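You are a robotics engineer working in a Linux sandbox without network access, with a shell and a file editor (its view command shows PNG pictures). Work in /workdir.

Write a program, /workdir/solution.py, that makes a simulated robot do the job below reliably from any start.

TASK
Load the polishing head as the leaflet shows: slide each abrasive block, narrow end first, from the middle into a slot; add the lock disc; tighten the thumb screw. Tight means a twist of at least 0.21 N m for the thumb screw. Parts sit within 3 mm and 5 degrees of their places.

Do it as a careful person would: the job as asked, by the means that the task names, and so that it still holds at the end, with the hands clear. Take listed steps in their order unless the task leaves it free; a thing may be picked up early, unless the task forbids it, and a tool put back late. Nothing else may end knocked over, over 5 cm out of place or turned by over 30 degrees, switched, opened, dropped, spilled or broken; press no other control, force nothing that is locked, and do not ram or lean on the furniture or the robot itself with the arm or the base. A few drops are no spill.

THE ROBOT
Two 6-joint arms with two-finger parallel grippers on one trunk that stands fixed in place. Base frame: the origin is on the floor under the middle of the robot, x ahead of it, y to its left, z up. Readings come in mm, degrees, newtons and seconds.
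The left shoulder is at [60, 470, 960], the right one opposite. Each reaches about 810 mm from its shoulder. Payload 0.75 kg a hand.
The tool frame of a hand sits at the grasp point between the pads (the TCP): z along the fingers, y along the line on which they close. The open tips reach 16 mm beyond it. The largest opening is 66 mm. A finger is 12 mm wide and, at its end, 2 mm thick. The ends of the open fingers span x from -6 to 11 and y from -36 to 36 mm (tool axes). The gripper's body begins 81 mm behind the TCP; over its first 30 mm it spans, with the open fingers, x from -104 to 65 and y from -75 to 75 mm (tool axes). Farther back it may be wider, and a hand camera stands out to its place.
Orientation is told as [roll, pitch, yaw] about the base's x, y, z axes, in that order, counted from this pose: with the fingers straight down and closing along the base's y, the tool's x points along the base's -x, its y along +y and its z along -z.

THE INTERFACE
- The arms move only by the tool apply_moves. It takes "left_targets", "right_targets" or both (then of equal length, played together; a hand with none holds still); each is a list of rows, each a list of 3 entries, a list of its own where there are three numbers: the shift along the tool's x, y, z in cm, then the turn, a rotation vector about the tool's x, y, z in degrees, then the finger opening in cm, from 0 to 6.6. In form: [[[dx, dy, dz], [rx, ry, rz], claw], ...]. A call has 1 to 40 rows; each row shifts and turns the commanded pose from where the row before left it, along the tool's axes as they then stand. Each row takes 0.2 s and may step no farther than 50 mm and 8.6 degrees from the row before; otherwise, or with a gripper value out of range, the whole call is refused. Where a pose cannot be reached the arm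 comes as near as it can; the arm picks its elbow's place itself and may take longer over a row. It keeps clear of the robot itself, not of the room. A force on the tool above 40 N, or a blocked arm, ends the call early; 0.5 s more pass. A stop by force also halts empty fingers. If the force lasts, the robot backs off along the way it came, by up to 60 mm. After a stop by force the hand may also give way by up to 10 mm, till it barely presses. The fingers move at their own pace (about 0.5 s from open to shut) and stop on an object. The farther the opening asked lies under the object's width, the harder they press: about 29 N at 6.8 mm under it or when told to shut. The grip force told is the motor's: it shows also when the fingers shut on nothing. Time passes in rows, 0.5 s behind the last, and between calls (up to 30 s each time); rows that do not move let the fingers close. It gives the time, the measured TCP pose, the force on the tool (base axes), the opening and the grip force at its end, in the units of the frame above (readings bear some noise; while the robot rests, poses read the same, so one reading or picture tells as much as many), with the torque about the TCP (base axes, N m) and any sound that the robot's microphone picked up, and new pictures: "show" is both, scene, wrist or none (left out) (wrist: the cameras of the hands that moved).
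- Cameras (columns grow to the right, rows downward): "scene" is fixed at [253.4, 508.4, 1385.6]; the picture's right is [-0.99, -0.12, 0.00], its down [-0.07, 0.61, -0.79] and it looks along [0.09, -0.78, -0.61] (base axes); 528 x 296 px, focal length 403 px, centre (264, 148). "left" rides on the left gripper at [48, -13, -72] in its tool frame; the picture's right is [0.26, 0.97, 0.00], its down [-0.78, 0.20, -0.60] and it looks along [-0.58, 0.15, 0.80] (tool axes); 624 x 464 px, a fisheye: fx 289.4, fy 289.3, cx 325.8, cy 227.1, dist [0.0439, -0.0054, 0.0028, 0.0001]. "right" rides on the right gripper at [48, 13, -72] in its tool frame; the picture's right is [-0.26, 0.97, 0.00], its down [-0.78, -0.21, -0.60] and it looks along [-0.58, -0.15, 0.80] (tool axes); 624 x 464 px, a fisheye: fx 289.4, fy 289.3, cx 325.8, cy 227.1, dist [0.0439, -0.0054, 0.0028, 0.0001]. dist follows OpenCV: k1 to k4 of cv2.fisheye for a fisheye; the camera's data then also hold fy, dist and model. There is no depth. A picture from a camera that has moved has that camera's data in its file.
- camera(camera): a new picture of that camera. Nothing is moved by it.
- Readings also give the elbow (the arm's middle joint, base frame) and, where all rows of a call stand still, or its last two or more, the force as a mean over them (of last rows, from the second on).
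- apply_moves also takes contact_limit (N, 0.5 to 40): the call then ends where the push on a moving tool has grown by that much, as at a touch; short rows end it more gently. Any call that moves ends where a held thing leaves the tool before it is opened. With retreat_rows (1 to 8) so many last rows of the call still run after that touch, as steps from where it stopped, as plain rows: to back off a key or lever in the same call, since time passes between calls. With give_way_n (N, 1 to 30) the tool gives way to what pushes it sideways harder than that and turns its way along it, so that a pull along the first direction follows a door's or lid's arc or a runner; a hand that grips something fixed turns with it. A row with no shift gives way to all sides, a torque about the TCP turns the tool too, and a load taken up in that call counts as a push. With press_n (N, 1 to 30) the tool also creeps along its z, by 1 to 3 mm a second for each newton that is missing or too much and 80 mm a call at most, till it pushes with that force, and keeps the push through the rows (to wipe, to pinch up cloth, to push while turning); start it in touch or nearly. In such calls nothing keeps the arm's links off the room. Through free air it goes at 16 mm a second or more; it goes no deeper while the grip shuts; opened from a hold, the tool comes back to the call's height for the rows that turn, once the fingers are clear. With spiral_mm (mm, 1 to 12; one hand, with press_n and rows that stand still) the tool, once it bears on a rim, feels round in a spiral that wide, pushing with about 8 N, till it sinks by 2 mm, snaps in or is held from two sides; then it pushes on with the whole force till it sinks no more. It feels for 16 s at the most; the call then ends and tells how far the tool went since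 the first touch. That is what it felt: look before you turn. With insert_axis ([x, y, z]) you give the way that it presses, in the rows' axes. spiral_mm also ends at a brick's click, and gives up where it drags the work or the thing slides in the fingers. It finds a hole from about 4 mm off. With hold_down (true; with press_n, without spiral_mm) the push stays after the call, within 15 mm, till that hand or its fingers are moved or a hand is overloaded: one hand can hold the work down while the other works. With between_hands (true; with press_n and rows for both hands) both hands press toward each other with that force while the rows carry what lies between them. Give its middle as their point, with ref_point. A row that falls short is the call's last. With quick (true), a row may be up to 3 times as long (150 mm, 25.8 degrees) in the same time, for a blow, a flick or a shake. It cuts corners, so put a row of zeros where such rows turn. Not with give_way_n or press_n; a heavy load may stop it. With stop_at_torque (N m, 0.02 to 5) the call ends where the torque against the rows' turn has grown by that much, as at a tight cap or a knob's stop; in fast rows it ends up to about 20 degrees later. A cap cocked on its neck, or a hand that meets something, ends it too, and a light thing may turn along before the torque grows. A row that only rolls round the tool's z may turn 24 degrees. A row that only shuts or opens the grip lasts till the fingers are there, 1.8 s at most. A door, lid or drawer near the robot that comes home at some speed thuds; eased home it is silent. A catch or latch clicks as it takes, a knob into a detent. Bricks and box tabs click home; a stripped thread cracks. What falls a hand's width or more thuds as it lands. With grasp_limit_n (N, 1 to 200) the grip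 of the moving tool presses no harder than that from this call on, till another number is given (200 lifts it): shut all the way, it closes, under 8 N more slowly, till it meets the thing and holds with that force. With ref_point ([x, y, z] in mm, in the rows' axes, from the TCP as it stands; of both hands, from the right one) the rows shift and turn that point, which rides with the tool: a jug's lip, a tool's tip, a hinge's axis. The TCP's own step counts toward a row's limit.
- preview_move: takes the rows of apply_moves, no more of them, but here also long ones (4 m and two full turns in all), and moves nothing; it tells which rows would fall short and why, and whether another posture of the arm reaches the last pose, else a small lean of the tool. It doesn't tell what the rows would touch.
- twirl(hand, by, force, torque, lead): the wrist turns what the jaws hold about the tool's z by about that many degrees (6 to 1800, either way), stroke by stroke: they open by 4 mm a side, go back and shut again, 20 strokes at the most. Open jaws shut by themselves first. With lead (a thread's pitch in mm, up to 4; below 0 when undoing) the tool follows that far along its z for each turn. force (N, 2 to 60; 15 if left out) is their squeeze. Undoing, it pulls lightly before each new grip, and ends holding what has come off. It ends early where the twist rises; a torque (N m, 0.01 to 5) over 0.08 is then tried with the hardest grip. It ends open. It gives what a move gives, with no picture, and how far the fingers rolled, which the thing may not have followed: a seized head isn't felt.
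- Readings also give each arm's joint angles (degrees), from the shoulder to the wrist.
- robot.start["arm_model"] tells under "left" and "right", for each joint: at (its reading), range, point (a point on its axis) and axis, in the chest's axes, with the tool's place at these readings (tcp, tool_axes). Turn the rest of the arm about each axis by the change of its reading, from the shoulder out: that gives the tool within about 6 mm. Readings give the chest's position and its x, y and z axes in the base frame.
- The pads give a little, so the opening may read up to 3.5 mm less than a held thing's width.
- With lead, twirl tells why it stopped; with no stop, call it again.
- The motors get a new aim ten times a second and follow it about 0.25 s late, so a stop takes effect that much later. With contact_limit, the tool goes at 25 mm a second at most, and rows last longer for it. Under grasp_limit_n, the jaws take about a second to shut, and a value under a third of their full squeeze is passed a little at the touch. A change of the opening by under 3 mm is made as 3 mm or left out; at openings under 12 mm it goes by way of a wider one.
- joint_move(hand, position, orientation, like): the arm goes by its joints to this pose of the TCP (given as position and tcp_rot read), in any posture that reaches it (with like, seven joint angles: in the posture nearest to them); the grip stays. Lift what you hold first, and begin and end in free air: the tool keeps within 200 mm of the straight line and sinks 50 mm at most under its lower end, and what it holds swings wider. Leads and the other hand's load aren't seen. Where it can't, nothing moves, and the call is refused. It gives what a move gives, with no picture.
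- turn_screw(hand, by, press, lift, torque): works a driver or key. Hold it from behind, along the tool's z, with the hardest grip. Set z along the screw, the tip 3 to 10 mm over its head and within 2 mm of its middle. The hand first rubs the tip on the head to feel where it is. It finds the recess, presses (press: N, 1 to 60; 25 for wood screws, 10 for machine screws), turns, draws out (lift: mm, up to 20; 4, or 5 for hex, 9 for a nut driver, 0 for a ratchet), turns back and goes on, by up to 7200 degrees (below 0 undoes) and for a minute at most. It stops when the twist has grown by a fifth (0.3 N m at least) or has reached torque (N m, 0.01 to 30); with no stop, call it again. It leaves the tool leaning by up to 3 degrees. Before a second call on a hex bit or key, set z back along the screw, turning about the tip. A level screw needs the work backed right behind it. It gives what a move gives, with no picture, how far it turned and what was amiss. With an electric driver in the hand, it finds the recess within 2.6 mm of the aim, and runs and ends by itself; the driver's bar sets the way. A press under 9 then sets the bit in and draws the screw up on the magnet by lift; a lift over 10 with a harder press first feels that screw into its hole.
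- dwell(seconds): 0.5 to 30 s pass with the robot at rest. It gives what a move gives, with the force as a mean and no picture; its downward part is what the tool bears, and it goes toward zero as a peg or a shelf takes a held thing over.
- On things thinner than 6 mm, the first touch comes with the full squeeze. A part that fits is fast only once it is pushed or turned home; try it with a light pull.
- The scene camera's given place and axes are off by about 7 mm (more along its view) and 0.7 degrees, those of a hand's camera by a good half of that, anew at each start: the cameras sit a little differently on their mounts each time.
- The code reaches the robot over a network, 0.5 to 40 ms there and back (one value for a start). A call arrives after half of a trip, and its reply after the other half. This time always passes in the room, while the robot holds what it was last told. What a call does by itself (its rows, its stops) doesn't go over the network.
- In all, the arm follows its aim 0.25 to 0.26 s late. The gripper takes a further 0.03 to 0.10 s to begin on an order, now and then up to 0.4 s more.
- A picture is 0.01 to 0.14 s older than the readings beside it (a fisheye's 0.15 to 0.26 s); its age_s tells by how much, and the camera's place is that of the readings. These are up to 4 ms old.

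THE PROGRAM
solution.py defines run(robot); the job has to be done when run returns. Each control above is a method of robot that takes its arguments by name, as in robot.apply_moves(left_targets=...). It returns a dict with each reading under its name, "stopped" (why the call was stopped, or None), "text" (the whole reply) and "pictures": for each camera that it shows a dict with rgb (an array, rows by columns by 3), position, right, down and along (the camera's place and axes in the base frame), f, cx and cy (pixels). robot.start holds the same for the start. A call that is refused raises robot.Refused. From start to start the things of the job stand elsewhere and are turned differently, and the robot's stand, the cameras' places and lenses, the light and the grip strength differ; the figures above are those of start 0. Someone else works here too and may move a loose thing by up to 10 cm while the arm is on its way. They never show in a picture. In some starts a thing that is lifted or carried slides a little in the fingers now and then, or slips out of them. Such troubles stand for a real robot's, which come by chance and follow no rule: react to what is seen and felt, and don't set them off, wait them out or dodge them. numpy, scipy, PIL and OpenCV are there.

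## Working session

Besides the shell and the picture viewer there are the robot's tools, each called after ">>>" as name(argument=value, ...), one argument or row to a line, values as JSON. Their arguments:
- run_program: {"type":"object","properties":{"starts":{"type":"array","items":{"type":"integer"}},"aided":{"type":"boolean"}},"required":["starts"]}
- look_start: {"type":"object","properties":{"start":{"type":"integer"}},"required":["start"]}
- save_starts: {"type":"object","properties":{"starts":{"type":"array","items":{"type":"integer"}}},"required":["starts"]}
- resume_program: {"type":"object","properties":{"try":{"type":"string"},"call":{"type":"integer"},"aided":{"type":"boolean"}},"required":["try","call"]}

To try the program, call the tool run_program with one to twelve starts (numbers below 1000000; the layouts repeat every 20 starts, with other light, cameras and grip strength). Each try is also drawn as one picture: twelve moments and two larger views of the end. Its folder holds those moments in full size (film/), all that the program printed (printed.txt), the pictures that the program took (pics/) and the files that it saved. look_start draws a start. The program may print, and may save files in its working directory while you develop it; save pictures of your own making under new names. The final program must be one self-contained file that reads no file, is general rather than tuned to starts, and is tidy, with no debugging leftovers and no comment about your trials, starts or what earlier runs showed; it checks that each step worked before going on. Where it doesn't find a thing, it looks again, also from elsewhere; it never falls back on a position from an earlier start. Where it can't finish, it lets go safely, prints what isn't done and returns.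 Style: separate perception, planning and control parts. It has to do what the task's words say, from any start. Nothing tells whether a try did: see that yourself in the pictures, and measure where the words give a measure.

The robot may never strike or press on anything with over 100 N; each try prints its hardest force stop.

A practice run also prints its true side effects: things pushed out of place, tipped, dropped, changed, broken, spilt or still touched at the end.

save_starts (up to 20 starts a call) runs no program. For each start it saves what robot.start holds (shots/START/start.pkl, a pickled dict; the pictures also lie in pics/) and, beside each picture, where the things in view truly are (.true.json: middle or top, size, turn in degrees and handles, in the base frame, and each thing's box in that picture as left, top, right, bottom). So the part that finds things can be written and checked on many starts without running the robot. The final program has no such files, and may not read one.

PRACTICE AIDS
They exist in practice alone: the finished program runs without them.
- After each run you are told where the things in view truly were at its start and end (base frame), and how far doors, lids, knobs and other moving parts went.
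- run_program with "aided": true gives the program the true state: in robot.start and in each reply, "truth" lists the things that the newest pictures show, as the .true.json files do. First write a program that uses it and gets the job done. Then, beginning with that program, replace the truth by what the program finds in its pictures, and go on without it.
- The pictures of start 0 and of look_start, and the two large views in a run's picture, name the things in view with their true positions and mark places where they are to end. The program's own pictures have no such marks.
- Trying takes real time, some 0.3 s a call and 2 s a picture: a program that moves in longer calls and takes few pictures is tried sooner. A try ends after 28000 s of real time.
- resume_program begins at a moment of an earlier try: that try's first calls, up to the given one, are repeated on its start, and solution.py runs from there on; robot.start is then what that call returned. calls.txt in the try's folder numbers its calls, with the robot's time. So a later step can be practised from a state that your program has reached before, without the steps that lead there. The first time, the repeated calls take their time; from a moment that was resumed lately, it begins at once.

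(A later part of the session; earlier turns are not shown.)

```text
351 take right thumb screw [443.75 100.23 747.36] 3 lead 0.0 spin 60 lean 32 False
356   seen True [-0.1   0.    0.33 -0.21 -0.03  0.  ] 0.0
358   seen True [-0.49 -0.01 -0.03 -0.07  0.2  -0.  ] 0.0
368   shut 30.6 [-0.18 -0.83 -0.1  -0.45  0.29 -0.15]
372   held [-0.26  0.35 -0.21 -0.05  0.12  0.1 ] 0.61 179 30.6
372   above [ 0.71  0.32 52.38 -0.26 -0.51  0.11]
379   held [ 0.25  0.27 -0.13  0.27 -0.18 -0.03] 0.65 174 30.6
379   aligned [ 0.9   0.79 -0.52 -0.25 -0.01  0.17]
381   held [-0.19 -0.28  0.21 -0.08 -0.06  0.05] 0.68 135 30.6
381   tip 5.566373027101893
383   held [0.03 0.22 0.06 0.15 0.01 0.05] 0.66 138 30.6
383   down [-0.67 -0.79  0.03  0.07  0.    0.49]
387   screw [-1.11 -0.66  0.42  0.39 -0.46 -0.4 ]
397   friction [0.08 0.1  0.1  0.12 0.07 0.05 0.07 0.07]
399   knob [ 0.41 -0.58 25.48]
401   knob [ 0.58 -0.27 25.25]
416   stroke [ 0.06 -0.   -0.05  0.05 -0.01  0.08  0.04  0.09  0.03  0.05  0.05  0.04] 30.1
420   knob [ 0.63 -0.22 24.23]
438   stroke [ 0.03  0.02 -0.01  0.07  0.02  0.02 -0.01  0.01  0.02  0.07  0.04 -0.  ] 30.1
442   knob [ 0.68 -0.28 22.97]
458   stroke [0.03 0.04 0.02 0.04 0.07 0.02 0.04 0.04 0.06 0.05 0.09 0.08] 30.1
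462   knob [ 0.67 -0.16 22.18]
476   stroke [ 0.04 -0.02 -0.    0.08  0.06  0.06  0.03 -0.    0.01  0.05  0.07  0.05] 30.1
480   knob [ 0.84 -0.16 21.18]
499   stroke [0.02 0.06 0.05 0.01 0.02 0.02 0.1  0.01 0.03 0.11 0.26 0.35] 30.4
502   knob [ 0.04  0.4  20.8 ]
calls 506 robot time 1050.0 cpu 64

start 3: the program ran to its end; ended at 922 s after 433 calls; force stops 0; side effects: none; picture: runs/028_start3/film.png
truly, at the start (base frame, mm): abrasive block middle [299.0, 6.0, 740.0], turned -107.0 degrees; abrasive block middle [277.0, -69.0, 740.0], turned -96.0 degrees; abrasive block middle [333.0, -115.0, 740.0], turned -85.0 degrees; abrasive block middle [336.0, -228.0, 740.0], turned -175.0 degrees; abrasive block middle [387.0, -359.0, 740.0], turned -19.0 degrees; abrasive block middle [488.0, -365.0, 740.0], turned -21.0 degrees; lock disc middle [413.0, -40.0, 729.0], turned -88.0 degrees; thumb screw middle [388.0, 85.0, 744.0], turned -68.0 degrees; screw holder middle [388.0, 85.0, 734.0], turned -65.0 degrees; laid stone strip middle [553.0, 2.0, 728.0], turned 44.0 degrees; laid stone strip middle [555.0, 107.0, 728.0], turned 44.0 degrees; laid stone strip middle [566.0, 54.0, 728.0], turned -46.0 degrees; laid stone strip middle [577.0, 1.0, 728.0], turned 44.0 degrees; laid stone strip middle [579.0, 106.0, 728.0], turned 44.0 degrees; laid stone strip middle [590.0, 53.0, 728.0], turned -46.0 degrees; polishing head middle [475.0, -210.0, 746.0], turned -90.0 degrees
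truly, at the end (base frame, mm): abrasive block middle [476.0, -277.0, 784.0], turned -90.0 degrees; abrasive block middle [475.0, -144.0, 784.0], turned 90.0 degrees; abrasive block middle [533.0, -243.0, 784.0], turned -30.0 degrees; abrasive block middle [418.0, -176.0, 784.0], turned 150.0 degrees; abrasive block middle [532.0, -177.0, 784.0], turned 30.0 degrees; abrasive block middle [417.0, -243.0, 784.0], turned -150.0 degrees; lock disc middle [475.0, -210.0, 773.0], turned 123.0 degrees; thumb screw middle [475.0, -210.0, 779.0], turned -162.0 degrees; polishing head middle [475.0, -210.0, 746.0], turned -90.0 degrees; laid stone strip middle [571.0, 264.0, 728.0], turned -46.0 degrees; screw holder middle [388.0, 85.0, 734.0], turned -65.0 degrees; laid stone strip middle [558.0, 212.0, 728.0], turned 44.0 degrees; laid stone strip middle [595.0, 264.0, 728.0], turned -46.0 degrees; nail brush middle [645.0, 405.0, 737.0], turned -98.0 degrees; laid stone strip middle [581.0, 212.0, 728.0], turned 44.0 degrees
32 take right lock disc [416.31 -40.93 717.83] 0 lead 0.0 spin -90 lean 0 False
237   seen True [-0.64 -0.14 -0.14 -0.17  0.   -0.  ] 0.0
240   seen True [-0.06 -0.05  0.03 -0.07 -0.07  0.  ] 0.0
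245   shut 31.6 [ 0.44 -0.19 -0.24  0.08 -0.26  0.12]
250   held [-0.26  0.33  0.16  0.39  0.02  0.04] 0.63 280 31.6
250   above [-0.97  0.62 64.59  0.75  0.81  0.02]
253   held [0.   0.05 0.11 0.15 0.01 0.06] 0.58 272 31.6
253   aligned [-0.03  0.28  0.5   0.26  0.19  0.14]
255   held [ 0.   -0.06  0.08 -0.1   0.1   0.06] 0.55 278 31.6
255   aligned [-0.3   0.18  0.02 -0.38  0.23  0.04]
262   held [ 0.02 -0.09 -0.1  -0.12  0.07  0.04] 0.63 274 31.6
262   aligned [ 0.06 -0.55  0.52 -0.19 -0.08  0.01]
266   disc [ 0.54 -0.11  0.44 -0.36  0.28  0.14]
266 take right thumb screw [390.58  86.57 745.36] 25 lead 0.0 spin 40 lean 20 False
271   seen True [-0.75 -2.8   1.08 -0.72  0.25 -0.  ] 0.0
273   seen True [-0.5  -0.13 -0.12 -0.    0.06 -0.  ] 0.0
275   shut 29.6 [-0.54 -0.67 -0.01 -0.31 -0.02  0.25]
279   held [ 1.14  0.63 -0.14  0.61 -0.06 -0.02] 0.75 167 29.6
279   above [-0.38  1.48 49.38  0.78  0.39 -0.01]
284   held [-0.08 -0.05  0.07 -0.02  0.04  0.03] 0.77 191 29.6
284   aligned [-0.66  0.22  0.19  0.09  0.01  0.09]
286   held [-0.3  -0.29  0.07 -1.42  1.75  0.06] 0.81 183 29.6
286   tip 19.26660334722235
288   held [-0.   -0.02  0.   -0.02  0.03  0.04] 0.8 181 29.6
288   aligned [-0.28  0.67  0.35 -0.   -0.1   0.31]
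290   held [-0.3  -0.24  0.18 -0.28  0.28  0.04] 0.7 155 29.6
290   tip 5.589547467665099
292   held [-0.16 -0.1   0.09 -0.04  0.15  0.05] 0.68 155 29.6
292   down [-0.62 -0.82 -0.11 -0.31  0.22 -0.16]
296   screw [-0.62 -0.52  0.63  0.29 -0.09  0.06]
306   friction [0.15 0.15 0.13 0.14 0.15 0.15 0.14 0.17]
308   knob [ 0.69  0.06 25.84]
310   knob [ 1.    0.26 25.54]
328   stroke [ 0.   -0.06  0.04  0.06  0.06 -0.01  0.    0.05 -0.02  0.05  0.01 -0.04] 30.8
332   knob [ 0.91 -0.08 24.58]
349   stroke [ 0.06  0.02  0.01  0.08  0.01 -0.01  0.01  0.02  0.09  0.06  0.06  0.03] 30.4
353   knob [ 1.02 -0.   23.66]
367   stroke [0.04 0.05 0.04 0.06 0.03 0.03 0.03 0.05 0.02 0.02 0.05 0.05] 30.0
371   knob [ 1.07  0.01 22.59]
389   stroke [ 0.04  0.07  0.    0.06  0.06 -0.02  0.02  0.06  0.05  0.04  0.02 -0.02] 30.0
393   knob [ 1.15 -0.03 21.59]
411   stroke [0.05 0.03 0.03 0.05 0.07 0.04 0.   0.05 0.06 0.06 0.08 0.14] 29.6
415   knob [ 1.04  0.12 20.69]
426   stroke [0.23 0.29 0.44] 30.4
429   knob [ 0.73 -0.24 20.94]
calls 433 robot time 922.1 cpu 52

start 4: the program ran to its end; ended at 1064 s after 504 calls; force stops 1, the hardest at 47 N; side effects: none; picture: runs/028_start4/film.png
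truly, at the start (base frame, mm): abrasive block middle [246.0, 141.0, 740.0], turned -67.0 degrees; abrasive block middle [242.0, 66.0, 740.0], turned 47.0 degrees; abrasive block middle [262.0, -98.0, 740.0], turned -96.0 degrees; abrasive block middle [246.0, -190.0, 740.0], turned 14.0 degrees; abrasive block middle [243.0, -272.0, 740.0], turned 138.0 degrees; abrasive block middle [370.0, -299.0, 740.0], turned -17.0 degrees; lock disc middle [358.0, 50.0, 729.0], turned -90.0 degrees; thumb screw middle [345.0, 158.0, 744.0], turned -86.0 degrees; screw holder middle [345.0, 158.0, 734.0], turned -83.0 degrees; polishing head middle [425.0, -110.0, 746.0], turned -90.0 degrees; laid stone strip middle [503.0, 102.0, 728.0], turned 44.0 degrees; laid stone strip middle [527.0, 101.0, 728.0], turned 44.0 degrees; laid stone strip middle [516.0, 154.0, 728.0], turned -46.0 degrees; laid stone strip middle [551.0, 101.0, 728.0], turned 44.0 degrees; laid stone strip middle [505.0, 207.0, 728.0], turned 44.0 degrees; laid stone strip middle [540.0, 153.0, 728.0], turned -46.0 degrees
truly, at the end (base frame, mm): abrasive block middle [368.0, -144.0, 784.0], turned -150.0 degrees; abrasive block middle [367.0, -77.0, 784.0], turned 150.0 degrees; abrasive block middle [425.0, -177.0, 784.0], turned -90.0 degrees; abrasive block middle [426.0, -44.0, 784.0], turned 90.0 degrees; abrasive block middle [483.0, -77.0, 784.0], turned 30.0 degrees; abrasive block middle [482.0, -144.0, 784.0], turned -30.0 degrees; lock disc middle [425.0, -109.0, 773.0], turned 58.0 degrees; thumb screw middle [425.0, -110.0, 779.0], turned 12.0 degrees; broken stone strip middle [483.0, 478.0, 724.0], turned -28.0 degrees; laid stone strip middle [521.0, 364.0, 728.0], turned -46.0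 degrees; laid stone strip middle [508.0, 312.0, 728.0], turned 44.0 degrees; screw holder middle [345.0, 158.0, 734.0], turned -83.0 degrees; laid stone strip middle [531.0, 312.0, 728.0], turned 44.0 degrees; laid stone strip middle [545.0, 364.0, 728.0], turned -46.0 degrees; laid stone strip middle [518.0, 259.0, 728.0], turned -46.0 degrees; laid stone strip middle [555.0, 311.0, 728.0], turned 44.0 degrees
5  0.   14.73 -2.36 -2.36 89.98]
286   block [-47.9    1.72  -0.5    0.3   -0.24   0.3 ]
288   block [-47.94   1.76  -0.28   0.4   -0.09   0.26]
289   pushed [-0.4   0.59  2.3  -0.24  1.05 -0.14] [10.0, 7.2, -4.5]
292   block [ 0.04  0.47 -0.17 -0.27 -0.13 -0.34]
292 take right lock disc [355.93  51.01 717.38] 0 lead 0.0 spin -150 lean 8 False
298   seen True [-1.67 -1.49  0.23  0.23 -0.14 -0.  ] 0.0
301   seen True [ 0.07 -0.13  0.01 -0.06 -0.01  0.  ] 0.0
307   shut 31.6 [0.71 1.68 0.3  0.34 0.37 0.01]
312   held [-0.5  -0.38 -2.18 -0.17 -0.99  0.01] 0.67 265 31.6
312   above [-2.19 -2.51 64.71 -0.42 -0.34 -0.04]
318   held [ 0.02 -0.    0.06 -0.13 -0.05 -0.03] 0.65 265 31.6
318   aligned [-0.39 -0.57 -0.15 -0.43  0.18 -0.03]
321   held [-0.06  0.01  0.   -0.02  0.15 -0.04] 0.66 269 31.6
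321   aligned [-0.18 -0.31  0.93 -0.21  0.57 -0.  ]
331   held [-0.01  0.05 -0.04  0.27 -0.03 -0.04] 0.7 260 31.6
331   aligned [ 0.08  0.58  0.39  0.32  0.52 -0.02]
335   disc [0.02 0.58 0.67 0.26 0.62 0.04]
335 take left thumb screw [342.53 157.14 746.02] 7 lead 0.0 spin 180 lean 28 False
341   seen True [ 1.88  2.21  0.19 -0.21  0.05  0.  ] 0.0
344   seen True [-0.31  0.7  -0.43  0.07 -0.22 -0.  ] 0.0
347   shut 30.5 [ 0.54  0.31 -0.39  0.26 -0.34  0.28]
351   held [-0.51  0.08 -0.04 -0.02  0.98  0.01] 0.59 178 30.5
351   above [-2.21  1.92 50.12 -0.68  0.39  0.27]
357   held [ 0.04 -0.01  0.01  0.03 -0.06  0.03] 0.65 175 30.5
357   aligned [-0.35 -0.3  -0.96  0.41  0.18  0.2 ]
359   held [ 0.37  0.03  0.19 -0.08 -0.89  0.03] 0.59 152 30.5
359   tip 6.0836216243403385
361   held [-0.03 -0.02  0.01 -0.06  0.27  0.03] 0.57 156 30.5
361   down [ 0.43 -0.08 -0.61 -0.07 -0.13  0.47]
365   screw [ 1.22  0.38  0.75 -0.21 -0.15  0.21]
379   friction [0.07 0.11 0.08 0.11 0.17 0.07 0.13 0.1 ]
381   knob [ 0.65 -0.   25.75]
383   knob [ 1.26 -0.28 25.64]
400   stroke [ 0.1   0.07  0.08  0.09  0.11  0.1   0.09  0.07  0.06  0.1  -0.    0.09] 30.2
404   knob [ 1.29 -0.22 24.6 ]
422   stroke [ 0.09 -0.    0.06  0.04  0.08 -0.01 -0.01  0.01 -0.02  0.    0.01 -0.02] 30.2
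426   knob [ 1.24 -0.26 23.62]
441   stroke [ 0.01  0.02  0.03 -0.   -0.01  0.08  0.01  0.06  0.04  0.08 -0.02  0.03] 30.2
445   knob [ 1.18 -0.27 22.48]
462   stroke [0.1  0.04 0.06 0.   0.07 0.09 0.   0.07 0.08 0.08 0.06 0.09] 30.2
466   knob [ 1.32 -0.33 21.55]
497   stroke [0.01 0.01 0.03 0.07 0.04 0.09 0.07 0.09 0.01 0.11 0.13 0.2  0.32 0.41] 30.0
500   knob [ 0.09  0.95 20.77]
calls 504 robot time 1063.5 cpu 62

start 6: the program ran to its end; ended at 969 s after 505 calls; force stops 0; side effects: none; picture: runs/028_start6/film.png
truly, at the start (base frame, mm): abrasive block middle [255.0, 56.0, 740.0], turned -105.0 degrees; abrasive block middle [236.0, -20.0, 740.0], turned -108.0 degrees; abrasive block middle [274.0, -99.0, 740.0], turned -97.0 degrees; abrasive block middle [259.0, -206.0, 740.0], turned 164.0 degrees; abrasive block middle [268.0, -309.0, 740.0], turned 59.0 degrees; abrasive block middle [426.0, -325.0, 740.0], turned 155.0 degrees; lock disc middle [358.0, 0.0, 729.0], turned -90.0 degrees; thumb screw middle [344.0, 113.0, 744.0], turned -71.0 degrees; screw holder middle [344.0, 113.0, 734.0], turned -68.0 degrees; laid stone strip middle [503.0, 52.0, 728.0], turned 44.0 degrees; laid stone strip middle [527.0, 51.0, 728.0], turned 44.0 degrees; laid stone strip middle [516.0, 104.0, 728.0], turned -46.0 degrees; laid stone strip middle [505.0, 157.0, 728.0], turned 44.0 degrees; polishing head middle [425.0, -160.0, 746.0], turned -90.0 degrees; laid stone strip middle [540.0, 103.0, 728.0], turned -46.0 degrees; laid stone strip middle [551.0, 51.0, 728.0], turned 44.0 degrees
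truly, at the end (base frame, mm): abrasive block middle [368.0, -194.0, 784.0], turned -150.0 degrees; abrasive block middle [425.0, -226.0, 784.0], turned -90.0 degrees; abrasive block middle [483.0, -193.0, 784.0], turned -30.0 degrees; abrasive block middle [367.0, -127.0, 784.0], turned 150.0 degrees; abrasive block middle [483.0, -127.0, 784.0], turned 30.0 degrees; abrasive block middle [426.0, -94.0, 784.0], turned 90.0 degrees; lock disc middle [426.0, -160.0, 773.0], turned -179.0 degrees; thumb screw middle [425.0, -160.0, 779.0], turned -108.0 degrees; broken stone strip middle [483.0, 428.0, 724.0], turned -28.0 degrees; laid stone strip middle [521.0, 314.0, 728.0], turned -46.0 degrees; polishing head middle [425.0, -160.0, 746.0], turned -90.0 degrees; laid stone strip middle [508.0, 262.0, 728.0], turned 44.0 degrees; laid stone strip middle [545.0, 314.0, 728.0], turned -46.0 degrees; laid stone strip middle [531.0, 262.0, 728.0], turned 44.0 degrees; screw holder middle [344.0, 112.0, 734.0], turned -68.0 degrees; laid stone strip middle [568.0, 313.0, 728.0], turned -46.0 degrees
7.85  -0.47   0.13   0.18  -0.09  -0.11]
275   block [-47.82  -0.41  -0.08   0.43   0.1   -0.03]
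278   pushed [-0.82 -0.4   4.09 -0.22  0.6   0.04] [8.4, 5.5, -3.8]
281   block [ 0.    0.31 -0.37 -0.18 -0.23 -0.12]
281 take right lock disc [352.53   0.52 720.19] 0 lead 0.0 spin -150 lean 0 False
287   seen True [-0.79 -0.53 -0.41 -0.11  0.12 -0.  ] 0.0
290   seen True [ 0.01 -0.17 -0.4   0.13  0.01  0.  ] 0.0
293   shut 32.0 [-0.36 -0.29 -0.29 -0.25  0.31 -0.19]
297   held [-0.22  0.17  0.24 -0.01 -0.09  0.04] 0.59 270 32.0
297   above [ 0.07 -1.01 62.51  0.26  0.22  0.23]
300   held [ 0.07  0.02  0.12  0.19 -0.08  0.05] 0.6 272 32.0
300   aligned [-0.06 -0.1   0.18  0.07  0.13 -0.05]
303   held [-0.1  -0.01  0.03  0.    0.25 -0.01] 0.6 264 32.0
303   aligned [-0.03 -0.08  0.62  0.08  0.57 -0.27]
313   held [-0.02 -0.02 -0.11 -0.14  0.04  0.06] 0.6 272 32.0
313   aligned [ 0.06  0.65  0.67 -0.01  0.6   0.06]
317   disc [0.06 0.68 0.73 0.35 0.88 0.22]
317 take right thumb screw [336.47 112.29 748.95] 22 lead 0.0 spin 40 lean 20 False
322   seen True [ 0.8  -0.18  0.32 -0.21 -0.16  0.  ] 0.0
326   seen True [-0.77 -0.23 -0.02 -0.03  0.07 -0.  ] 0.0
336   shut 29.9 [ 0.25  0.48 -1.09  0.5   0.14 -0.26]
340   held [ 0.3  -0.11 -2.76 -0.57  0.02  0.02] 0.74 177 29.9
340   above [ 0.53 -1.45 48.28 -0.78  0.8  -0.04]
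343   held [ 0.15  0.04 -0.1  -0.01 -0.26  0.03] 0.8 178 29.9
343   aligned [ 0.24 -0.06 -0.59 -0.06 -0.51  0.38]
345   held [-0.17 -0.15  0.14 -0.29  0.12  0.02] 0.63 165 29.9
345   tip 4.944348952305688
347   held [-0.14 -0.19  0.01 -0.6   0.3  -0.  ] 0.65 173 29.9
347   down [-0.89 -0.62  0.39 -0.67  0.34  0.08]
351   screw [-0.56 -0.6   0.96  0.28  0.27  0.27]
361   friction [0.03 0.05 0.03 0.06 0.07 0.11 0.08 0.05]
363   knob [ 0.39 -0.09 25.8 ]
365   knob [ 0.68  0.22 25.65]
393   stroke [0.04 0.08 0.05 0.07 0.02 0.01 0.11 0.01 0.12 0.03 0.13 0.07 0.06 0.08 0.07] 29.9
397   knob [ 0.75  0.14 24.62]
416   stroke [ 0.09  0.06  0.03  0.05  0.01  0.04  0.02  0.08  0.09 -0.    0.11 -0.02  0.1 ] 29.9
420   knob [ 1.13  0.19 23.95]
439   stroke [-0.02 -0.02  0.01  0.01  0.05  0.01  0.03  0.01 -0.01  0.03  0.1   0.05  0.07] 29.9
443   knob [ 0.87  0.29 22.66]
474   stroke [ 0.06  0.01  0.03  0.06 -0.01  0.09  0.06  0.14  0.01  0.06  0.13  0.05  0.11  0.09  0.09] 29.9
478   knob [ 1.04  0.32 21.82]
498   stroke [ 0.04  0.03  0.03  0.01  0.02  0.03 -0.    0.02  0.01  0.02  0.3   0.45] 29.9
501   knob [-0.6   0.52 20.9 ]
calls 505 robot time 969.2 cpu 48

start 7: the program ran to its end; ended at 1185 s after 604 calls; force stops 0; side effects: none; picture: runs/028_start7/film.png
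truly, at the start (base frame, mm): abrasive block middle [457.0, 163.0, 740.0], turned -97.0 degrees; abrasive block middle [371.0, -17.0, 740.0], turned 47.0 degrees; abrasive block middle [356.0, -108.0, 740.0], turned -68.0 degrees; abrasive block middle [360.0, -174.0, 740.0], turned -88.0 degrees; abrasive block middle [349.0, -310.0, 740.0], turned -145.0 degrees; abrasive block middle [530.0, -326.0, 740.0], turned 51.0 degrees; lock disc middle [480.0, 4.0, 729.0], turned -87.0 degrees; thumb screw middle [447.0, 93.0, 744.0], turned -93.0 degrees; screw holder middle [447.0, 93.0, 734.0], turned -90.0 degrees; polishing head middle [525.0, -160.0, 746.0], turned -90.0 degrees; laid stone strip middle [603.0, 52.0, 728.0], turned 44.0 degrees; laid stone strip middle [616.0, 104.0, 728.0], turned -46.0 degrees; laid stone strip middle [605.0, 157.0, 728.0], turned 44.0 degrees; laid stone strip middle [627.0, 51.0, 728.0], turned 44.0 degrees; laid stone strip middle [640.0, 103.0, 728.0], turned -46.0 degrees; laid stone strip middle [629.0, 156.0, 728.0], turned 44.0 degrees
truly, at the end (base frame, mm): abrasive block middle [468.0, -194.0, 784.0], turned -150.0 degrees; abrasive block middle [526.0, -94.0, 784.0], turned 90.0 degrees; abrasive block middle [583.0, -127.0, 784.0], turned 30.0 degrees; abrasive block middle [583.0, -193.0, 784.0], turned -30.0 degrees; abrasive block middle [526.0, -226.0, 784.0], turned -90.0 degrees; abrasive block middle [468.0, -126.0, 784.0], turned 150.0 degrees; lock disc middle [525.0, -159.0, 773.0], turned -116.0 degrees; thumb screw middle [525.0, -160.0, 779.0], turned -158.0 degrees; broken stone strip middle [583.0, 428.0, 724.0], turned -28.0 degrees; polishing head middle [525.0, -160.0, 746.0], turned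 -90.0 degrees; screw holder middle [447.0, 91.0, 734.0], turned -90.0 degrees; laid stone strip middle [621.0, 314.0, 728.0], turned -46.0 degrees
0.32 -0.18  0.38 -0.11 -0.02 -0.04]
404   held [ 0.15 -0.15  0.14  0.   -0.06  0.02] 0.57 279 31.7
404   above [-0.92  0.72 62.72  0.27 -0.63 -0.37]
406   held [ 0.01 -0.05  0.1  -0.03 -0.33 -0.04] 0.49 276 31.7
406   aligned [-0.57  0.17 -0.68  0.09 -0.37  0.1 ]
416   held [-0.06  0.06  0.09  0.24  0.21 -0.06] 0.56 276 31.7
416   aligned [-0.25 -0.56  0.47  0.2   0.48 -0.22]
426   held [-0.01  0.11 -0.13  0.12  0.22  0.05] 0.52 278 31.7
426   aligned [0.8  0.58 0.51 0.49 0.21 0.01]
436   held [-0.1  -0.06  0.07  0.02  0.14 -0.03] 0.56 274 31.7
436   aligned [-1.22 -1.6   0.88 -0.19  0.37  0.06]
446   held [-0.07  0.21 -0.05  0.57  0.32 -0.07] 0.53 289 31.7
446   aligned [ 0.17  0.91  0.4   0.68 -0.06 -0.05]
449   held [-0.04 -0.03  0.06  0.07  0.01 -0.06] 0.56 291 31.7
449   aligned [-0.16  0.17  0.83  0.28  0.04  0.02]
453   disc [-0.12  0.18  0.62  0.62  0.04  0.11]
453 take right thumb screw [447.65  89.79 747.52] 0 lead 0.0 spin 60 lean 28 False
458   seen True [ 1.09 -1.02  0.71 -0.33 -0.09  0.  ] 0.0
461   seen True [-0.27 -0.07  0.16 -0.03  0.14 -0.  ] 0.0
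464   shut 30.6 [-1.67 -0.08 -0.84 -0.11  0.56 -0.27]
468   held [ 0.32  0.68  0.02 -0.06 -0.25  0.  ] 0.63 194 30.6
468   above [-0.33  1.5  49.52 -0.22 -0.2   0.16]
473   held [ 0.31  0.37 -0.33  0.09 -0.01 -0.01] 0.7 187 30.6
473   aligned [ 1.07  0.85 -0.49 -0.14 -0.24 -0.31]
477   held [-0.01  0.03 -0.01  0.07 -0.    0.  ] 0.66 189 30.6
477   aligned [ 0.57 -0.67  0.44 -0.22 -0.12  0.01]
479   held [-0.15 -0.18 -0.05 -0.1   0.21 -0.01] 0.68 153 29.9
479   tip 5.2334119679085624
481   held [-0.1  -0.23 -0.11 -0.67  0.22  0.01] 0.63 157 29.9
481   down [-0.16 -0.51 -1.   -0.99  0.14  0.09]
485   screw [-0.87 -1.04  0.64  0.63 -0.22  0.45]
495   friction [0.08 0.13 0.09 0.1  0.12 0.11 0.11 0.14]
497   knob [ 0.43 -0.35 25.61]
499   knob [ 0.61 -0.15 25.83]
516   stroke [ 0.03  0.03  0.02  0.02  0.01  0.02  0.01  0.04  0.06  0.02 -0.    0.08] 30.6
520   knob [ 0.56 -0.08 24.55]
537   stroke [-0.04 -0.03  0.01  0.06  0.06  0.04  0.01  0.05 -0.05  0.09  0.03 -0.03] 30.6
541   knob [ 0.59 -0.07 23.59]
555   stroke [-0.02  0.03  0.06  0.09  0.04  0.07  0.04  0.07  0.03  0.06  0.02  0.02] 30.2
559   knob [ 0.73 -0.03 22.65]
574   stroke [ 0.07  0.05 -0.    0.02  0.05  0.06  0.05  0.04  0.01  0.03  0.03  0.06] 30.2
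578   knob [ 0.79  0.19 21.8 ]
597   stroke [-0.01  0.02  0.01  0.08 -0.02  0.05  0.02  0.03  0.06  0.05  0.33  0.47] 30.2
600   knob [-0.59  0.18 20.9 ]
calls 604 robot time 1185.1 cpu 79

start 12: the program ran to its end; ended at 2051 s after 971 calls; force stops 0; side effects: none; picture: runs/028_start12/film.png
truly, at the start (base frame, mm): abrasive block middle [351.0, 149.0, 740.0], turned -83.0 degrees; abrasive block middle [313.0, 35.0, 740.0], turned 135.0 degrees; abrasive block middle [300.0, -49.0, 740.0], turned -102.0 degrees; abrasive block middle [302.0, -112.0, 740.0], turned -94.0 degrees; abrasive block middle [299.0, -211.0, 740.0], turned 22.0 degrees; abrasive block middle [442.0, -263.0, 740.0], turned -109.0 degrees; lock disc middle [429.0, 57.0, 729.0], turned -3.0 degrees; thumb screw middle [457.0, 179.0, 744.0], turned -95.0 degrees; polishing head middle [475.0, -110.0, 746.0], turned -90.0 degrees; screw holder middle [457.0, 179.0, 734.0], turned -92.0 degrees; laid stone strip middle [553.0, 102.0, 728.0], turned 44.0 degrees; laid stone strip middle [566.0, 154.0, 728.0], turned -46.0 degrees; laid stone strip middle [577.0, 101.0, 728.0], turned 44.0 degrees; laid stone strip middle [555.0, 207.0, 728.0], turned 44.0 degrees
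truly, at the end (base frame, mm): abrasive block middle [417.0, -143.0, 784.0], turned -150.0 degrees; abrasive block middle [533.0, -77.0, 784.0], turned 30.0 degrees; abrasive block middle [532.0, -144.0, 784.0], turned -30.0 degrees; abrasive block middle [476.0, -44.0, 784.0], turned 90.0 degrees; abrasive block middle [417.0, -77.0, 784.0], turned 150.0 degrees; abrasive block middle [475.0, -177.0, 784.0], turned -90.0 degrees; lock disc middle [475.0, -110.0, 773.0], turned 27.0 degrees; thumb screw middle [475.0, -110.0, 784.0], turned -33.0 degrees; broken stone strip middle [533.0, 478.0, 724.0], turned -28.0 degrees; screw holder middle [456.0, 179.0, 734.0], turned -92.0 degrees; laid stone strip middle [558.0, 312.0, 728.0], turned 44.0 degrees; laid stone strip middle [571.0, 364.0, 728.0], turned -46.0 degrees; laid stone strip middle [581.0, 312.0, 728.0], turned 44.0 degrees; laid stone strip middle [595.0, 364.0, 728.0], turned -46.0 degrees; laid stone strip middle [568.0, 259.0, 728.0], turned -46.0 degrees; laid stone strip middle [555.0, 207.0, 728.0], turned 44.0 degrees
 62.09 720.12] 0 lead 0.0 spin 30 lean 0 [308.87   5.09]
269   seen True [-0.69 -0.23 -0.15 -0.09 -0.    0.  ] 0.0
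271   seen True [ 0.06  0.24  0.02 -0.09 -0.03  0.  ] 0.0
279   shut 31.6 [-0.16  0.26  0.38 -0.22  0.21 -0.04]
283   held [ 0.09  0.08  0.05  0.01 -0.04  0.01] 0.73 271 31.6
284   down [-0.43 -2.33 -4.88  0.87  0.22  0.02]
288 take right lock disc [310.54   3.15 720.5 ] 0 lead 0.0 spin 30 lean 0 False
294   seen True [ 1.54 -0.59  0.43  0.2   0.07  0.  ] 0.0
296   seen True [-0.11  0.08 -0.18 -0.1   0.01 -0.  ] 0.0
299   shut 31.6 [-0.02  0.29  0.49  0.13 -0.13  0.22]
303   held [-0.05 -0.01  0.02  0.17 -0.    0.14] 0.7 283 31.6
303   above [-0.66 -0.26 60.89  0.04  0.13 -0.14]
311   held [-0.06 -0.02  0.08 -0.07  0.11  0.03] 0.7 286 31.6
311   aligned [-0.36  0.5  -1.33 -0.16 -0.08  0.08]
318   held [ 0.08 -0.04  0.01 -0.05 -0.21  0.01] 0.62 290 31.6
318   aligned [ 0.34 -0.23  0.84  0.08 -0.86 -0.11]
325   held [ 0.   -0.01  0.   -0.05  0.05  0.04] 0.66 290 31.6
325   aligned [ 0.24  0.33  0.83  0.23 -0.11 -0.1 ]
329   disc [-0.41  0.29  0.82  0.13  0.21 -0.  ]
329 take left thumb screw [453.78 184.34 747.84] -1 lead 0.0 spin -120 lean 36 False
335   seen True [-1.57  0.67  0.02 -0.01  0.04 -0.  ] 0.0
337   seen True [-0.18  0.22  0.22  0.25  0.1   0.  ] 0.0
343   shut 30.4 [-0.13  0.05 -0.27 -0.02 -0.01 -0.  ]
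347   held [-0.19 -0.12 -0.46 -0.11  0.34 -0.01] 0.53 202 30.4
347   above [-2.59 -0.72 52.67 -0.17  0.44 -0.1 ]
357   held [-0.09 -0.33 -0.1  -0.35  0.04 -0.01] 0.59 196 30.4
357   aligned [-0.4  -1.48  1.65 -0.56  0.5  -0.25]
359   held [-0.02 -0.01 -0.03  0.1  -0.03  0.03] 0.6 191 30.4
359   aligned [ 0.12  0.5   0.23  0.11 -0.21 -0.15]
361   held [ 0.28  0.5   0.19  0.34 -0.39  0.  ] 0.61 138 30.4
361   tip 6.110463955751406
363   held [ 0.09  0.14  0.05  0.12 -0.05  0.  ] 0.65 143 30.4
363   down [ 0.8   0.92 -0.08  0.24 -0.11 -0.05]
367 !! the thumb screw is not where it should be
Setback: the thumb screw is not where it should be
467 !! no thumb screw was found
Setback: no thumb screw was found
567 !! no thumb screw was found
Setback: no thumb screw was found
667 !! no thumb screw was found
Setback: no thumb screw was found
767 !! no thumb screw was found
Setback: no thumb screw was found
867 !! no thumb screw was found
Setback: no thumb screw was found
967 !! no thumb screw was found
Setback: no thumb screw was found
Not done: setting in the thumb screw
Not done: tightening the thumb screw
calls 971 robot time 2050.9 cpu 144

start 13: the program ran to its end; ended at 2053 s after 889 calls; force stops 1, the hardest at 41 N; side effects: none; picture: runs/028_start13/film.png
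truly, at the start (base frame, mm): abrasive block middle [367.0, 95.0, 740.0], turned -70.0 degrees; abrasive block middle [333.0, 20.0, 740.0], turned 22.0 degrees; abrasive block middle [359.0, -124.0, 740.0], turned -89.0 degrees; abrasive block middle [329.0, -195.0, 740.0], turned -165.0 degrees; abrasive block middle [370.0, -291.0, 740.0], turned 29.0 degrees; abrasive block middle [480.0, -323.0, 740.0], turned 14.0 degrees; lock disc middle [458.0, 0.0, 729.0], turned -90.0 degrees; thumb screw middle [473.0, 139.0, 744.0], turned -83.0 degrees; screw holder middle [473.0, 139.0, 734.0], turned -80.0 degrees; polishing head middle [525.0, -160.0, 746.0], turned -90.0 degrees; laid stone strip middle [603.0, 52.0, 728.0], turned 44.0 degrees; laid stone strip middle [605.0, 157.0, 728.0], turned 44.0 degrees; laid stone strip middle [616.0, 104.0, 728.0], turned -46.0 degrees; laid stone strip middle [627.0, 51.0, 728.0], turned 44.0 degrees; laid stone strip middle [629.0, 157.0, 728.0], turned 44.0 degrees; laid stone strip middle [640.0, 104.0, 728.0], turned -46.0 degrees
truly, at the end (base frame, mm): abrasive block middle [582.0, -126.0, 784.0], turned 30.0 degrees; abrasive block middle [583.0, -193.0, 784.0], turned -30.0 degrees; abrasive block middle [467.0, -127.0, 784.0], turned 150.0 degrees; abrasive block middle [525.0, -226.0, 784.0], turned -89.0 degrees; abrasive block middle [403.0, -307.0, 735.0], turned -20.0 degrees; abrasive block middle [525.0, -94.0, 784.0], turned 91.0 degrees; lock disc middle [458.0, 0.0, 729.0], turned -90.0 degrees; thumb screw middle [473.0, 139.0, 744.0], turned -83.0 degrees; broken stone strip middle [583.0, 429.0, 724.0], turned -28.0 degrees; polishing head middle [525.0, -160.0, 746.0], turned -90.0 degrees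; screw holder middle [473.0, 139.0, 734.0], turned -80.0 degrees
7   seen False [-7.35 -0.14  6.03  0.92 -0.09 -2.69] 0.18
807 take right abrasive block [ 394.57 -313.06  723.39] -24 lead 0.18 spin 0 lean 24 [ 327.66 -175.11]
812   seen False [ 0.  0.  0. -0. -0.  0.] 0.18
812 take right abrasive block [ 394.57 -313.06  723.39] -24 lead 0.18 spin 90 lean 8 False
817   seen False [ 0.  0.  0. -0. -0.  0.] 0.18
817 take right abrasive block [ 394.57 -313.06  723.39] -24 lead 0.18 spin 180 lean 8 [ 327.66 -211.11]
822   seen False [ 0.  0.  0. -0. -0.  0.] 0.18
822 take right abrasive block [ 394.57 -313.06  723.39] -24 lead 0.18 spin 0 lean 8 [ 327.66 -211.11]
828   seen False [ 0.  0.  0. -0. -0.  0.] 0.18
828 !! no abrasive block could be taken
Setback: no abrasive block could be taken
832 take right abrasive block [ 394.57 -313.06  723.39] -24 lead 0.18 spin 180 lean 8 [ 327.66 -211.11]
837   seen False [ 0.  0.  0. -0. -0.  0.] 0.18
837 take right abrasive block [ 394.57 -313.06  723.39] -24 lead 0.18 spin -90 lean 8 False
843   seen False [ 0.  0.  0. -0. -0.  0.] 0.18
843 take right abrasive block [ 394.57 -313.06  723.39] -24 lead 0.18 spin 0 lean 8 [ 327.66 -211.11]
848   seen False [ 0.  0.  0. -0. -0.  0.] 0.18
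848 take right abrasive block [ 394.57 -313.06  723.39] -24 lead 0.18 spin 180 lean 24 [ 327.66 -211.11]
854   seen False [ 0.  0.  0. -0. -0.  0.] 0.18
854 take right abrasive block [ 394.57 -313.06  723.39] -24 lead 0.18 spin 0 lean 24 [ 327.66 -175.11]
859   seen False [ 0.  0.  0. -0. -0.  0.] 0.18
859 take right abrasive block [ 394.57 -313.06  723.39] -24 lead 0.18 spin 0 lean 0 [ 327.66 -211.11]
864   seen False [ 0.  0.  0. -0. -0.  0.] 0.18
864 take right abrasive block [ 394.57 -313.06  723.39] -24 lead 0.18 spin 180 lean 0 [ 327.66 -211.11]
869   seen False [ 0.  0.  0. -0. -0.  0.] 0.18
869 take right abrasive block [ 394.57 -313.06  723.39] -24 lead 0.18 spin 180 lean 16 [ 327.66 -211.11]
874   seen False [ 0.  0.  0. -0. -0.  0.] 0.18
874 take right abrasive block [ 394.57 -313.06  723.39] -24 lead 0.18 spin 0 lean 16 [ 327.66 -175.11]
880   seen False [ 0.  0.  0. -0. -0.  0.] 0.18
880 take right abrasive block [ 394.57 -313.06  723.39] -24 lead 0.18 spin 180 lean 16 [ 327.66 -175.11]
885   seen False [ 0.  0.  0. -0. -0.  0.] 0.18
885 !! no abrasive block could be taken
Setback: no abrasive block could be taken
Not done: sliding a block into its slot
Not done: adding the lock disc
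Not done: setting in the thumb screw
Not done: tightening the thumb screw
calls 889 robot time 2053.2 cpu 262

start 15: the program ran to its end; ended at 1107 s after 539 calls; force stops 0; side effects: none; picture: runs/028_start15/film.png
truly, at the start (base frame, mm): abrasive block middle [357.0, 106.0, 740.0], turned -48.0 degrees; abrasive block middle [357.0, -12.0, 740.0], turned -14.0 degrees; abrasive block middle [360.0, -81.0, 740.0], turned -14.0 degrees; abrasive block middle [343.0, -148.0, 740.0], turned 9.0 degrees; abrasive block middle [352.0, -236.0, 740.0], turned 116.0 degrees; abrasive block middle [569.0, -305.0, 740.0], turned 2.0 degrees; lock disc middle [467.0, 1.0, 729.0], turned -93.0 degrees; thumb screw middle [457.0, 118.0, 744.0], turned -94.0 degrees; polishing head middle [525.0, -160.0, 746.0], turned -90.0 degrees; screw holder middle [457.0, 118.0, 734.0], turned -91.0 degrees; laid stone strip middle [603.0, 52.0, 728.0], turned 44.0 degrees; laid stone strip middle [605.0, 157.0, 728.0], turned 44.0 degrees; laid stone strip middle [616.0, 104.0, 728.0], turned -46.0 degrees; laid stone strip middle [627.0, 51.0, 728.0], turned 44.0 degrees; laid stone strip middle [629.0, 157.0, 728.0], turned 44.0 degrees; leaflet middle [797.0, -192.0, 853.0], turned -91.0 degrees
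truly, at the end (base frame, mm): abrasive block middle [468.0, -193.0, 784.0], turned -150.0 degrees; abrasive block middle [583.0, -193.0, 784.0], turned -30.0 degrees; abrasive block middle [526.0, -94.0, 784.0], turned 90.0 degrees; abrasive block middle [468.0, -127.0, 784.0], turned 149.0 degrees; abrasive block middle [583.0, -127.0, 784.0], turned 30.0 degrees; abrasive block middle [524.0, -226.0, 784.0], turned -90.0 degrees; lock disc middle [525.0, -159.0, 773.0], turned 176.0 degrees; thumb screw middle [525.0, -160.0, 779.0], turned -45.0 degrees; polishing head middle [525.0, -160.0, 746.0], turned -90.0 degrees; screw holder middle [456.0, 115.0, 734.0], turned -91.0 degrees; laid stone strip middle [621.0, 315.0, 728.0], turned -46.0 degrees
.07 -0.  ] 0.0
308   shut 31.8 [ 0.18 -0.46  0.57 -0.22 -0.18 -0.02]
312   held [ 0.7   0.18 -0.01  0.81 -1.02  0.02] 0.66 286 31.5
312   above [ 1.12 -0.03 59.28  0.05 -0.22 -0.28]
321   held [ 0.03  0.    0.1   0.04 -0.07 -0.02] 0.58 293 31.5
321   aligned [ 0.41 -0.07  0.53  0.25 -0.33 -0.05]
331   held [-0.07 -0.02  0.11 -0.09  0.28  0.03] 0.6 270 31.5
331   aligned [ 0.9  -0.8  -1.08 -0.13 -0.38  0.06]
336   held [-0.02  0.02 -0.05  0.06  0.01  0.03] 0.55 283 31.5
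336   aligned [-0.06 -0.27 -0.17  0.9   0.25  0.13]
346   held [-0.26 -0.07 -0.17 -0.24  0.9   0.09] 0.64 294 31.5
346   aligned [-0.55  1.21  0.37  0.57  0.92 -0.08]
356   held [-0.09  0.01  0.06  0.04  0.49  0.14] 0.68 281 31.5
356   aligned [ 0.46 -0.64  1.   -1.02  0.87  0.49]
361   held [-0.24 -0.06  0.04 -0.19  0.91  0.07] 0.7 280 31.5
361   aligned [-0.63 -0.14  0.35 -0.48  0.92  0.04]
365   disc [-0.67  0.02  0.55 -1.03  1.05  0.03]
365 take right thumb screw [456.66 113.93 747.18] -1 lead 0.0 spin 60 lean 36 False
370   seen True [-0.96  0.88  0.64 -0.13 -0.06 -0.  ] 0.0
375   seen True [-0.45 -0.67  0.06  0.06 -0.18 -0.  ] 0.0
382   shut 30.6 [-0.35 -0.09 -1.15  0.24  0.39 -0.12]
386   held [ 0.28  0.91 -0.31  0.1  -0.01  0.02] 0.67 187 30.6
386   above [ 1.45 -1.45 53.29 -1.28 -0.41 -0.08]
396   held [ 0.1   0.19 -0.07  0.2  -0.01 -0.01] 0.63 185 30.6
396   aligned [ 1.41 -1.06  1.15 -0.34  0.16  0.09]
399   held [ 0.   -0.02  0.02 -0.01 -0.04 -0.01] 0.57 189 30.6
399   aligned [ 0.5  -0.18  0.62  0.07  0.12  0.16]
401   held [-0.11 -0.19  0.03 -0.25  0.06 -0.  ] 0.74 146 30.6
401   tip 5.86619617201648
403   held [-0.03  0.01  0.02  0.24 -0.03 -0.04] 0.7 148 30.6
403   down [-0.15 -0.69 -0.18  0.23 -0.26  0.02]
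407   screw [-0.86 -0.82  0.51  0.03 -0.28 -0.26]
417   friction [0.13 0.06 0.11 0.06 0.05 0.1  0.06 0.1 ]
419   knob [-0.07 -0.6  25.85]
421   knob [ 0.35 -0.6  25.23]
438   stroke [0.05 0.08 0.08 0.04 0.05 0.08 0.08 0.06 0.06 0.   0.07 0.03] 30.6
442   knob [ 0.29 -0.55 24.27]
462   stroke [0.08 0.1  0.09 0.07 0.06 0.06 0.   0.08 0.07 0.08 0.07 0.03] 30.9
466   knob [ 0.23 -0.5  23.29]
483   stroke [ 0.1   0.09  0.02  0.04  0.06  0.03  0.05  0.06  0.03  0.    0.05 -0.01] 30.6
487   knob [ 0.36 -0.62 22.38]
506   stroke [0.09 0.1  0.03 0.05 0.04 0.05 0.03 0.11 0.05 0.09 0.08 0.05] 30.6
510   knob [ 0.32 -0.51 21.24]
532   stroke [ 0.1   0.02 -0.01  0.04  0.07  0.07  0.06  0.07  0.04  0.04  0.31  0.41] 30.0
535   knob [ 0.62  0.15 20.58]
calls 539 robot time 1106.7 cpu 67

start 16: the program ran to its end; ended at 1074 s after 520 calls; force stops 0; side effects: none; picture: runs/028_start16/film.png
truly, at the start (base frame, mm): abrasive block middle [350.0, 116.0, 740.0], turned -67.0 degrees; abrasive block middle [350.0, 46.0, 740.0], turned 39.0 degrees; abrasive block middle [381.0, -52.0, 740.0], turned -79.0 degrees; abrasive block middle [384.0, -143.0, 740.0], turned -63.0 degrees; abrasive block middle [340.0, -259.0, 740.0], turned 2.0 degrees; abrasive block middle [429.0, -318.0, 740.0], turned 140.0 degrees; lock disc middle [482.0, 4.0, 729.0], turned -93.0 degrees; thumb screw middle [490.0, 96.0, 744.0], turned -79.0 degrees; screw holder middle [490.0, 96.0, 734.0], turned -76.0 degrees; polishing head middle [525.0, -160.0, 746.0], turned -90.0 degrees; laid stone strip middle [605.0, 157.0, 728.0], turned 44.0 degrees; laid stone strip middle [603.0, 52.0, 728.0], turned 44.0 degrees; laid stone strip middle [616.0, 104.0, 728.0],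 turned -46.0 degrees; laid stone strip middle [629.0, 157.0, 728.0], turned 44.0 degrees; laid stone strip middle [627.0, 51.0, 728.0], turned 44.0 degrees; laid stone strip middle [618.0, 209.0, 728.0], turned -46.0 degrees
truly, at the end (base frame, mm): abrasive block middle [467.0, -193.0, 784.0], turned -150.0 degrees; abrasive block middle [583.0, -127.0, 784.0], turned 30.0 degrees; abrasive block middle [467.0, -127.0, 784.0], turned 150.0 degrees; abrasive block middle [583.0, -193.0, 784.0], turned -30.0 degrees; abrasive block middle [526.0, -226.0, 784.0], turned -90.0 degrees; abrasive block middle [526.0, -94.0, 784.0], turned 90.0 degrees; lock disc middle [525.0, -160.0, 773.0], turned -124.0 degrees; thumb screw middle [525.0, -160.0, 779.0], turned -58.0 degrees; polishing head middle [525.0, -160.0, 746.0], turned -90.0 degrees; laid stone strip middle [621.0, 315.0, 728.0], turned -46.0 degrees; laid stone strip middle [608.0, 262.0, 728.0], turned 44.0 degrees
 31.6 [-0.64  0.23  0.26  0.3   0.13 -0.1 ]
313   held [ 0.21 -0.15 -0.17 -0.63 -0.32  0.06] 0.64 330 31.6
314   down [-2.73 -0.15 -0.16  0.03 -0.53 -0.4 ]
318 take right lock disc [336.33 -13.05 718.78] 0 lead 0.0 spin 30 lean 0 False
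323   seen True [ 1.42 -1.31  0.99  0.35  0.07  0.  ] 0.0
325   seen True [ 0.09  0.25 -0.02 -0.14  0.04 -0.  ] 0.0
327   shut 31.6 [-0.57  0.38  0.95  0.09  0.19  0.14]
331   held [-0.04 -0.08  0.3   0.16  0.07 -0.02] 0.62 274 31.6
331   above [ 0.04  3.25 63.16 -0.21  0.59  0.01]
333   held [-0.03  0.01  0.08 -0.1   0.03  0.05] 0.6 274 31.6
333   aligned [ 0.27  0.42 -0.14 -0.21  0.4   0.17]
339   held [ 0.06 -0.02 -0.1   0.02 -0.13  0.07] 0.61 267 31.6
339   aligned [-0.05 -0.    0.93  1.26 -0.77  0.35]
349   held [-0.02  0.02 -0.02 -0.05  0.07  0.08] 0.66 274 31.6
349   aligned [-0.02  0.25  0.91  0.13  0.02  0.05]
353   disc [-0.06 -0.06  0.52  0.27  0.07  0.04]
353 take right thumb screw [487.91  93.33 748.17] 14 lead 0.0 spin 40 lean 40 False
358   seen True [ 1.   -0.97  0.32 -0.22  0.38 -0.  ] 0.0
360   seen True [ 0.01 -0.12 -0.24 -0.08  0.22 -0.  ] 0.0
362   shut 29.6 [-0.83  0.22 -0.57 -0.12  0.27  0.09]
366   held [ 0.76  0.59  0.35  0.04 -0.16  0.02] 0.74 177 29.6
366   above [ 0.71 -1.25 51.47 -0.24 -0.43 -0.45]
369   held [ 0.53  0.28 -0.15  0.32 -0.25 -0.03] 0.77 164 29.6
369   aligned [ 0.54  1.15 -1.26  0.19 -0.37 -0.42]
375   held [-0.07 -0.03 -0.   -0.02  0.11  0.  ] 0.8 161 29.6
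375   aligned [ 0.36 -0.36  0.79 -0.08  0.25 -0.04]
377   held [-2.75 -1.58  2.84  1.72 -3.46  0.01] 0.61 113 29.6
377   tip 7.485053598058858
379   held [ 2.06  1.14 -2.56 -1.02  0.61  0.01] 0.69 121 29.6
379   down [-1.25 -0.63 -0.36 -0.54  0.57  0.29]
383   screw [-1.1  -0.77  0.79  0.45 -0.48  0.4 ]
393   friction [0.06 0.08 0.09 0.09 0.09 0.08 0.08 0.08]
395   knob [ 0.29 -0.23 25.68]
397   knob [ 0.66  0.   25.44]
418   stroke [0.02 0.02 0.04 0.07 0.05 0.07 0.07 0.04 0.05 0.05 0.06 0.05] 30.0
422   knob [ 0.61 -0.13 24.2 ]
442   stroke [0.01 0.07 0.06 0.06 0.08 0.04 0.03 0.02 0.04 0.03 0.04 0.04] 30.0
446   knob [ 0.78 -0.02 23.31]
462   stroke [0.05 0.06 0.04 0.08 0.03 0.08 0.08 0.06 0.04 0.06 0.08 0.01] 30.0
466   knob [ 0.93 -0.02 22.5 ]
484   stroke [ 0.07  0.04  0.09  0.03  0.03 -0.01  0.1   0.07  0.07  0.1   0.03  0.  ] 30.0
488   knob [ 1.11  0.   21.69]
513   stroke [ 0.09 -0.    0.02  0.01  0.01  0.03 -0.04  0.01  0.06  0.12  0.19  0.33  0.39] 29.6
516   knob [-0.66  0.61 20.69]
calls 520 robot time 1073.6 cpu 64

start 17: the program ran to its end; ended at 1207 s after 562 calls; force stops 0; side effects: none; picture: runs/028_start17/film.png
truly, at the start (base frame, mm): abrasive block middle [242.0, 129.0, 740.0], turned -71.0 degrees; abrasive block middle [245.0, 61.0, 740.0], turned 9.0 degrees; abrasive block middle [261.0, -34.0, 740.0], turned -60.0 degrees; abrasive block middle [239.0, -142.0, 740.0], turned -61.0 degrees; abrasive block middle [256.0, -221.0, 740.0], turned -38.0 degrees; abrasive block middle [349.0, -249.0, 740.0], turned 6.0 degrees; lock disc middle [358.0, 50.0, 729.0], turned -90.0 degrees; thumb screw middle [338.0, 159.0, 744.0], turned -104.0 degrees; screw holder middle [338.0, 159.0, 734.0], turned -101.0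 degrees; polishing head middle [425.0, -110.0, 746.0], turned -90.0 degrees; laid stone strip middle [503.0, 102.0, 728.0], turned 44.0 degrees; laid stone strip middle [527.0, 101.0, 728.0], turned 44.0 degrees; laid stone strip middle [516.0, 154.0, 728.0], turned -46.0 degrees; laid stone strip middle [551.0, 101.0, 728.0], turned 44.0 degrees; laid stone strip middle [505.0, 207.0, 728.0], turned 44.0 degrees; laid stone strip middle [540.0, 153.0, 728.0], turned -46.0 degrees
truly, at the end (base frame, mm): abrasive block middle [251.0, 121.0, 740.0], turned -132.0 degrees; abrasive block middle [250.0, 34.0, 740.0], turned 16.0 degrees; abrasive block middle [261.0, -34.0, 740.0], turned -60.0 degrees; abrasive block middle [482.0, -143.0, 784.0], turned -30.0 degrees; abrasive block middle [424.0, -44.0, 784.0], turned 90.0 degrees; abrasive block middle [425.0, -176.0, 784.0], turned -89.0 degrees; lock disc middle [358.0, 50.0, 729.0], turned -90.0 degrees; thumb screw middle [338.0, 159.0, 744.0], turned -104.0 degrees; broken stone strip middle [483.0, 478.0, 724.0], turned -28.0 degrees; laid stone strip middle [521.0, 364.0, 728.0], turned -46.0 degrees; laid stone strip middle [508.0, 312.0, 728.0], turned 44.0 degrees; screw holder middle [338.0, 159.0, 734.0], turned -101.0 degrees; laid stone strip middle [545.0, 364.0, 728.0], turned -46.0 degrees; laid stone strip middle [531.0, 312.0, 728.0], turned 44.0 degrees; laid stone strip middle [518.0, 259.0, 728.0], turned -46.0 degrees; laid stone strip middle [555.0, 311.0, 728.0], turned 44.0 degrees
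as the arm can: row 6 (row 6: joint 6 at its end (1 is at the shoulder); short by 4.0 mm and 4.0 degrees)
542   seen False [-0.  0. -0.  0. -0.  0.] 2.54
542 take right abrasive block [259.96  30.84 719.35] 16 lead 0.41 spin 90 lean 0 False
  #543 TEXT right hand out of reach, approached as far as the arm can: row 1 (row 1: joint 6 at its end (1 is at the shoulder); short by 4.0 mm and 4.0 degrees)
  #544 TEXT right hand out of reach, approached as far as the arm can: row 1 (row 1: joint 6 at its end (1 is at the shoulder); short by 20.0 mm and 6.0 degrees)
546   seen False [ 0.  0.  0. -0. -0. -0.] 0.41
546 take right abrasive block [265.07 -33.7  720.42] -60 lead 0.64 spin 180 lean 24 False
  #547 TEXT right hand out of reach, approached as far as the arm can: row 1 (row 1: joint 6 at its end (1 is at the shoulder); short by 22.0 mm and 7.0 degrees)
  #548 TEXT right hand out of reach, approached as far as the arm can: row 1 (row 1: joint 6 at its end (1 is at the shoulder); short by 18.0 mm and 6.0 degrees)
550   seen False [ 0. -0.  0. -0. -0.  0.] 0.64
550 take right abrasive block [265.07 -33.7  720.42] -60 lead 0.64 spin 180 lean 16 False
  #551 TEXT right hand out of reach, approached as far as the arm can: row 1 (row 1: joint 6 at its end (1 is at the shoulder); short by 19.0 mm and 6.0 degrees)
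  #552 TEXT right hand out of reach, approached as far as the arm can: row 1 (row 1: joint 6 at its end (1 is at the shoulder); short by 6.0 mm and 6.0 degrees)
554   seen False [ 0. -0.  0. -0. -0.  0.] 0.64
554 take right abrasive block [265.07 -33.7  720.42] -60 lead 0.64 spin 180 lean 8 False
  #555 TEXT right hand out of reach, approached as far as the arm can: row 1 (row 1: joint 6 at its end (1 is at the shoulder); short by 5.0 mm and 5.0 degrees)
  #556 TEXT right hand out of reach, approached as far as the arm can: row 1 (row 1: joint 6 at its end (1 is at the shoulder); short by 18.0 mm and 7.0 degrees)
558   seen False [ 0. -0.  0. -0. -0.  0.] 0.64
558 !! no abrasive block could be taken
Setback: no abrasive block could be taken
  #562 TEXT right hand out of reach, approached as far as the arm can: row 1 (row 1: joint 6 at its end (1 is at the shoulder); short by 17.0 mm and 7.0 degrees)
Not done: sliding a block into its slot
Not done: sliding a block into its slot
Not done: sliding a block into its slot
Not done: adding the lock disc
Not done: setting in the thumb screw
Not done: tightening the thumb screw
calls 562 robot time 1207.3 cpu 222
```

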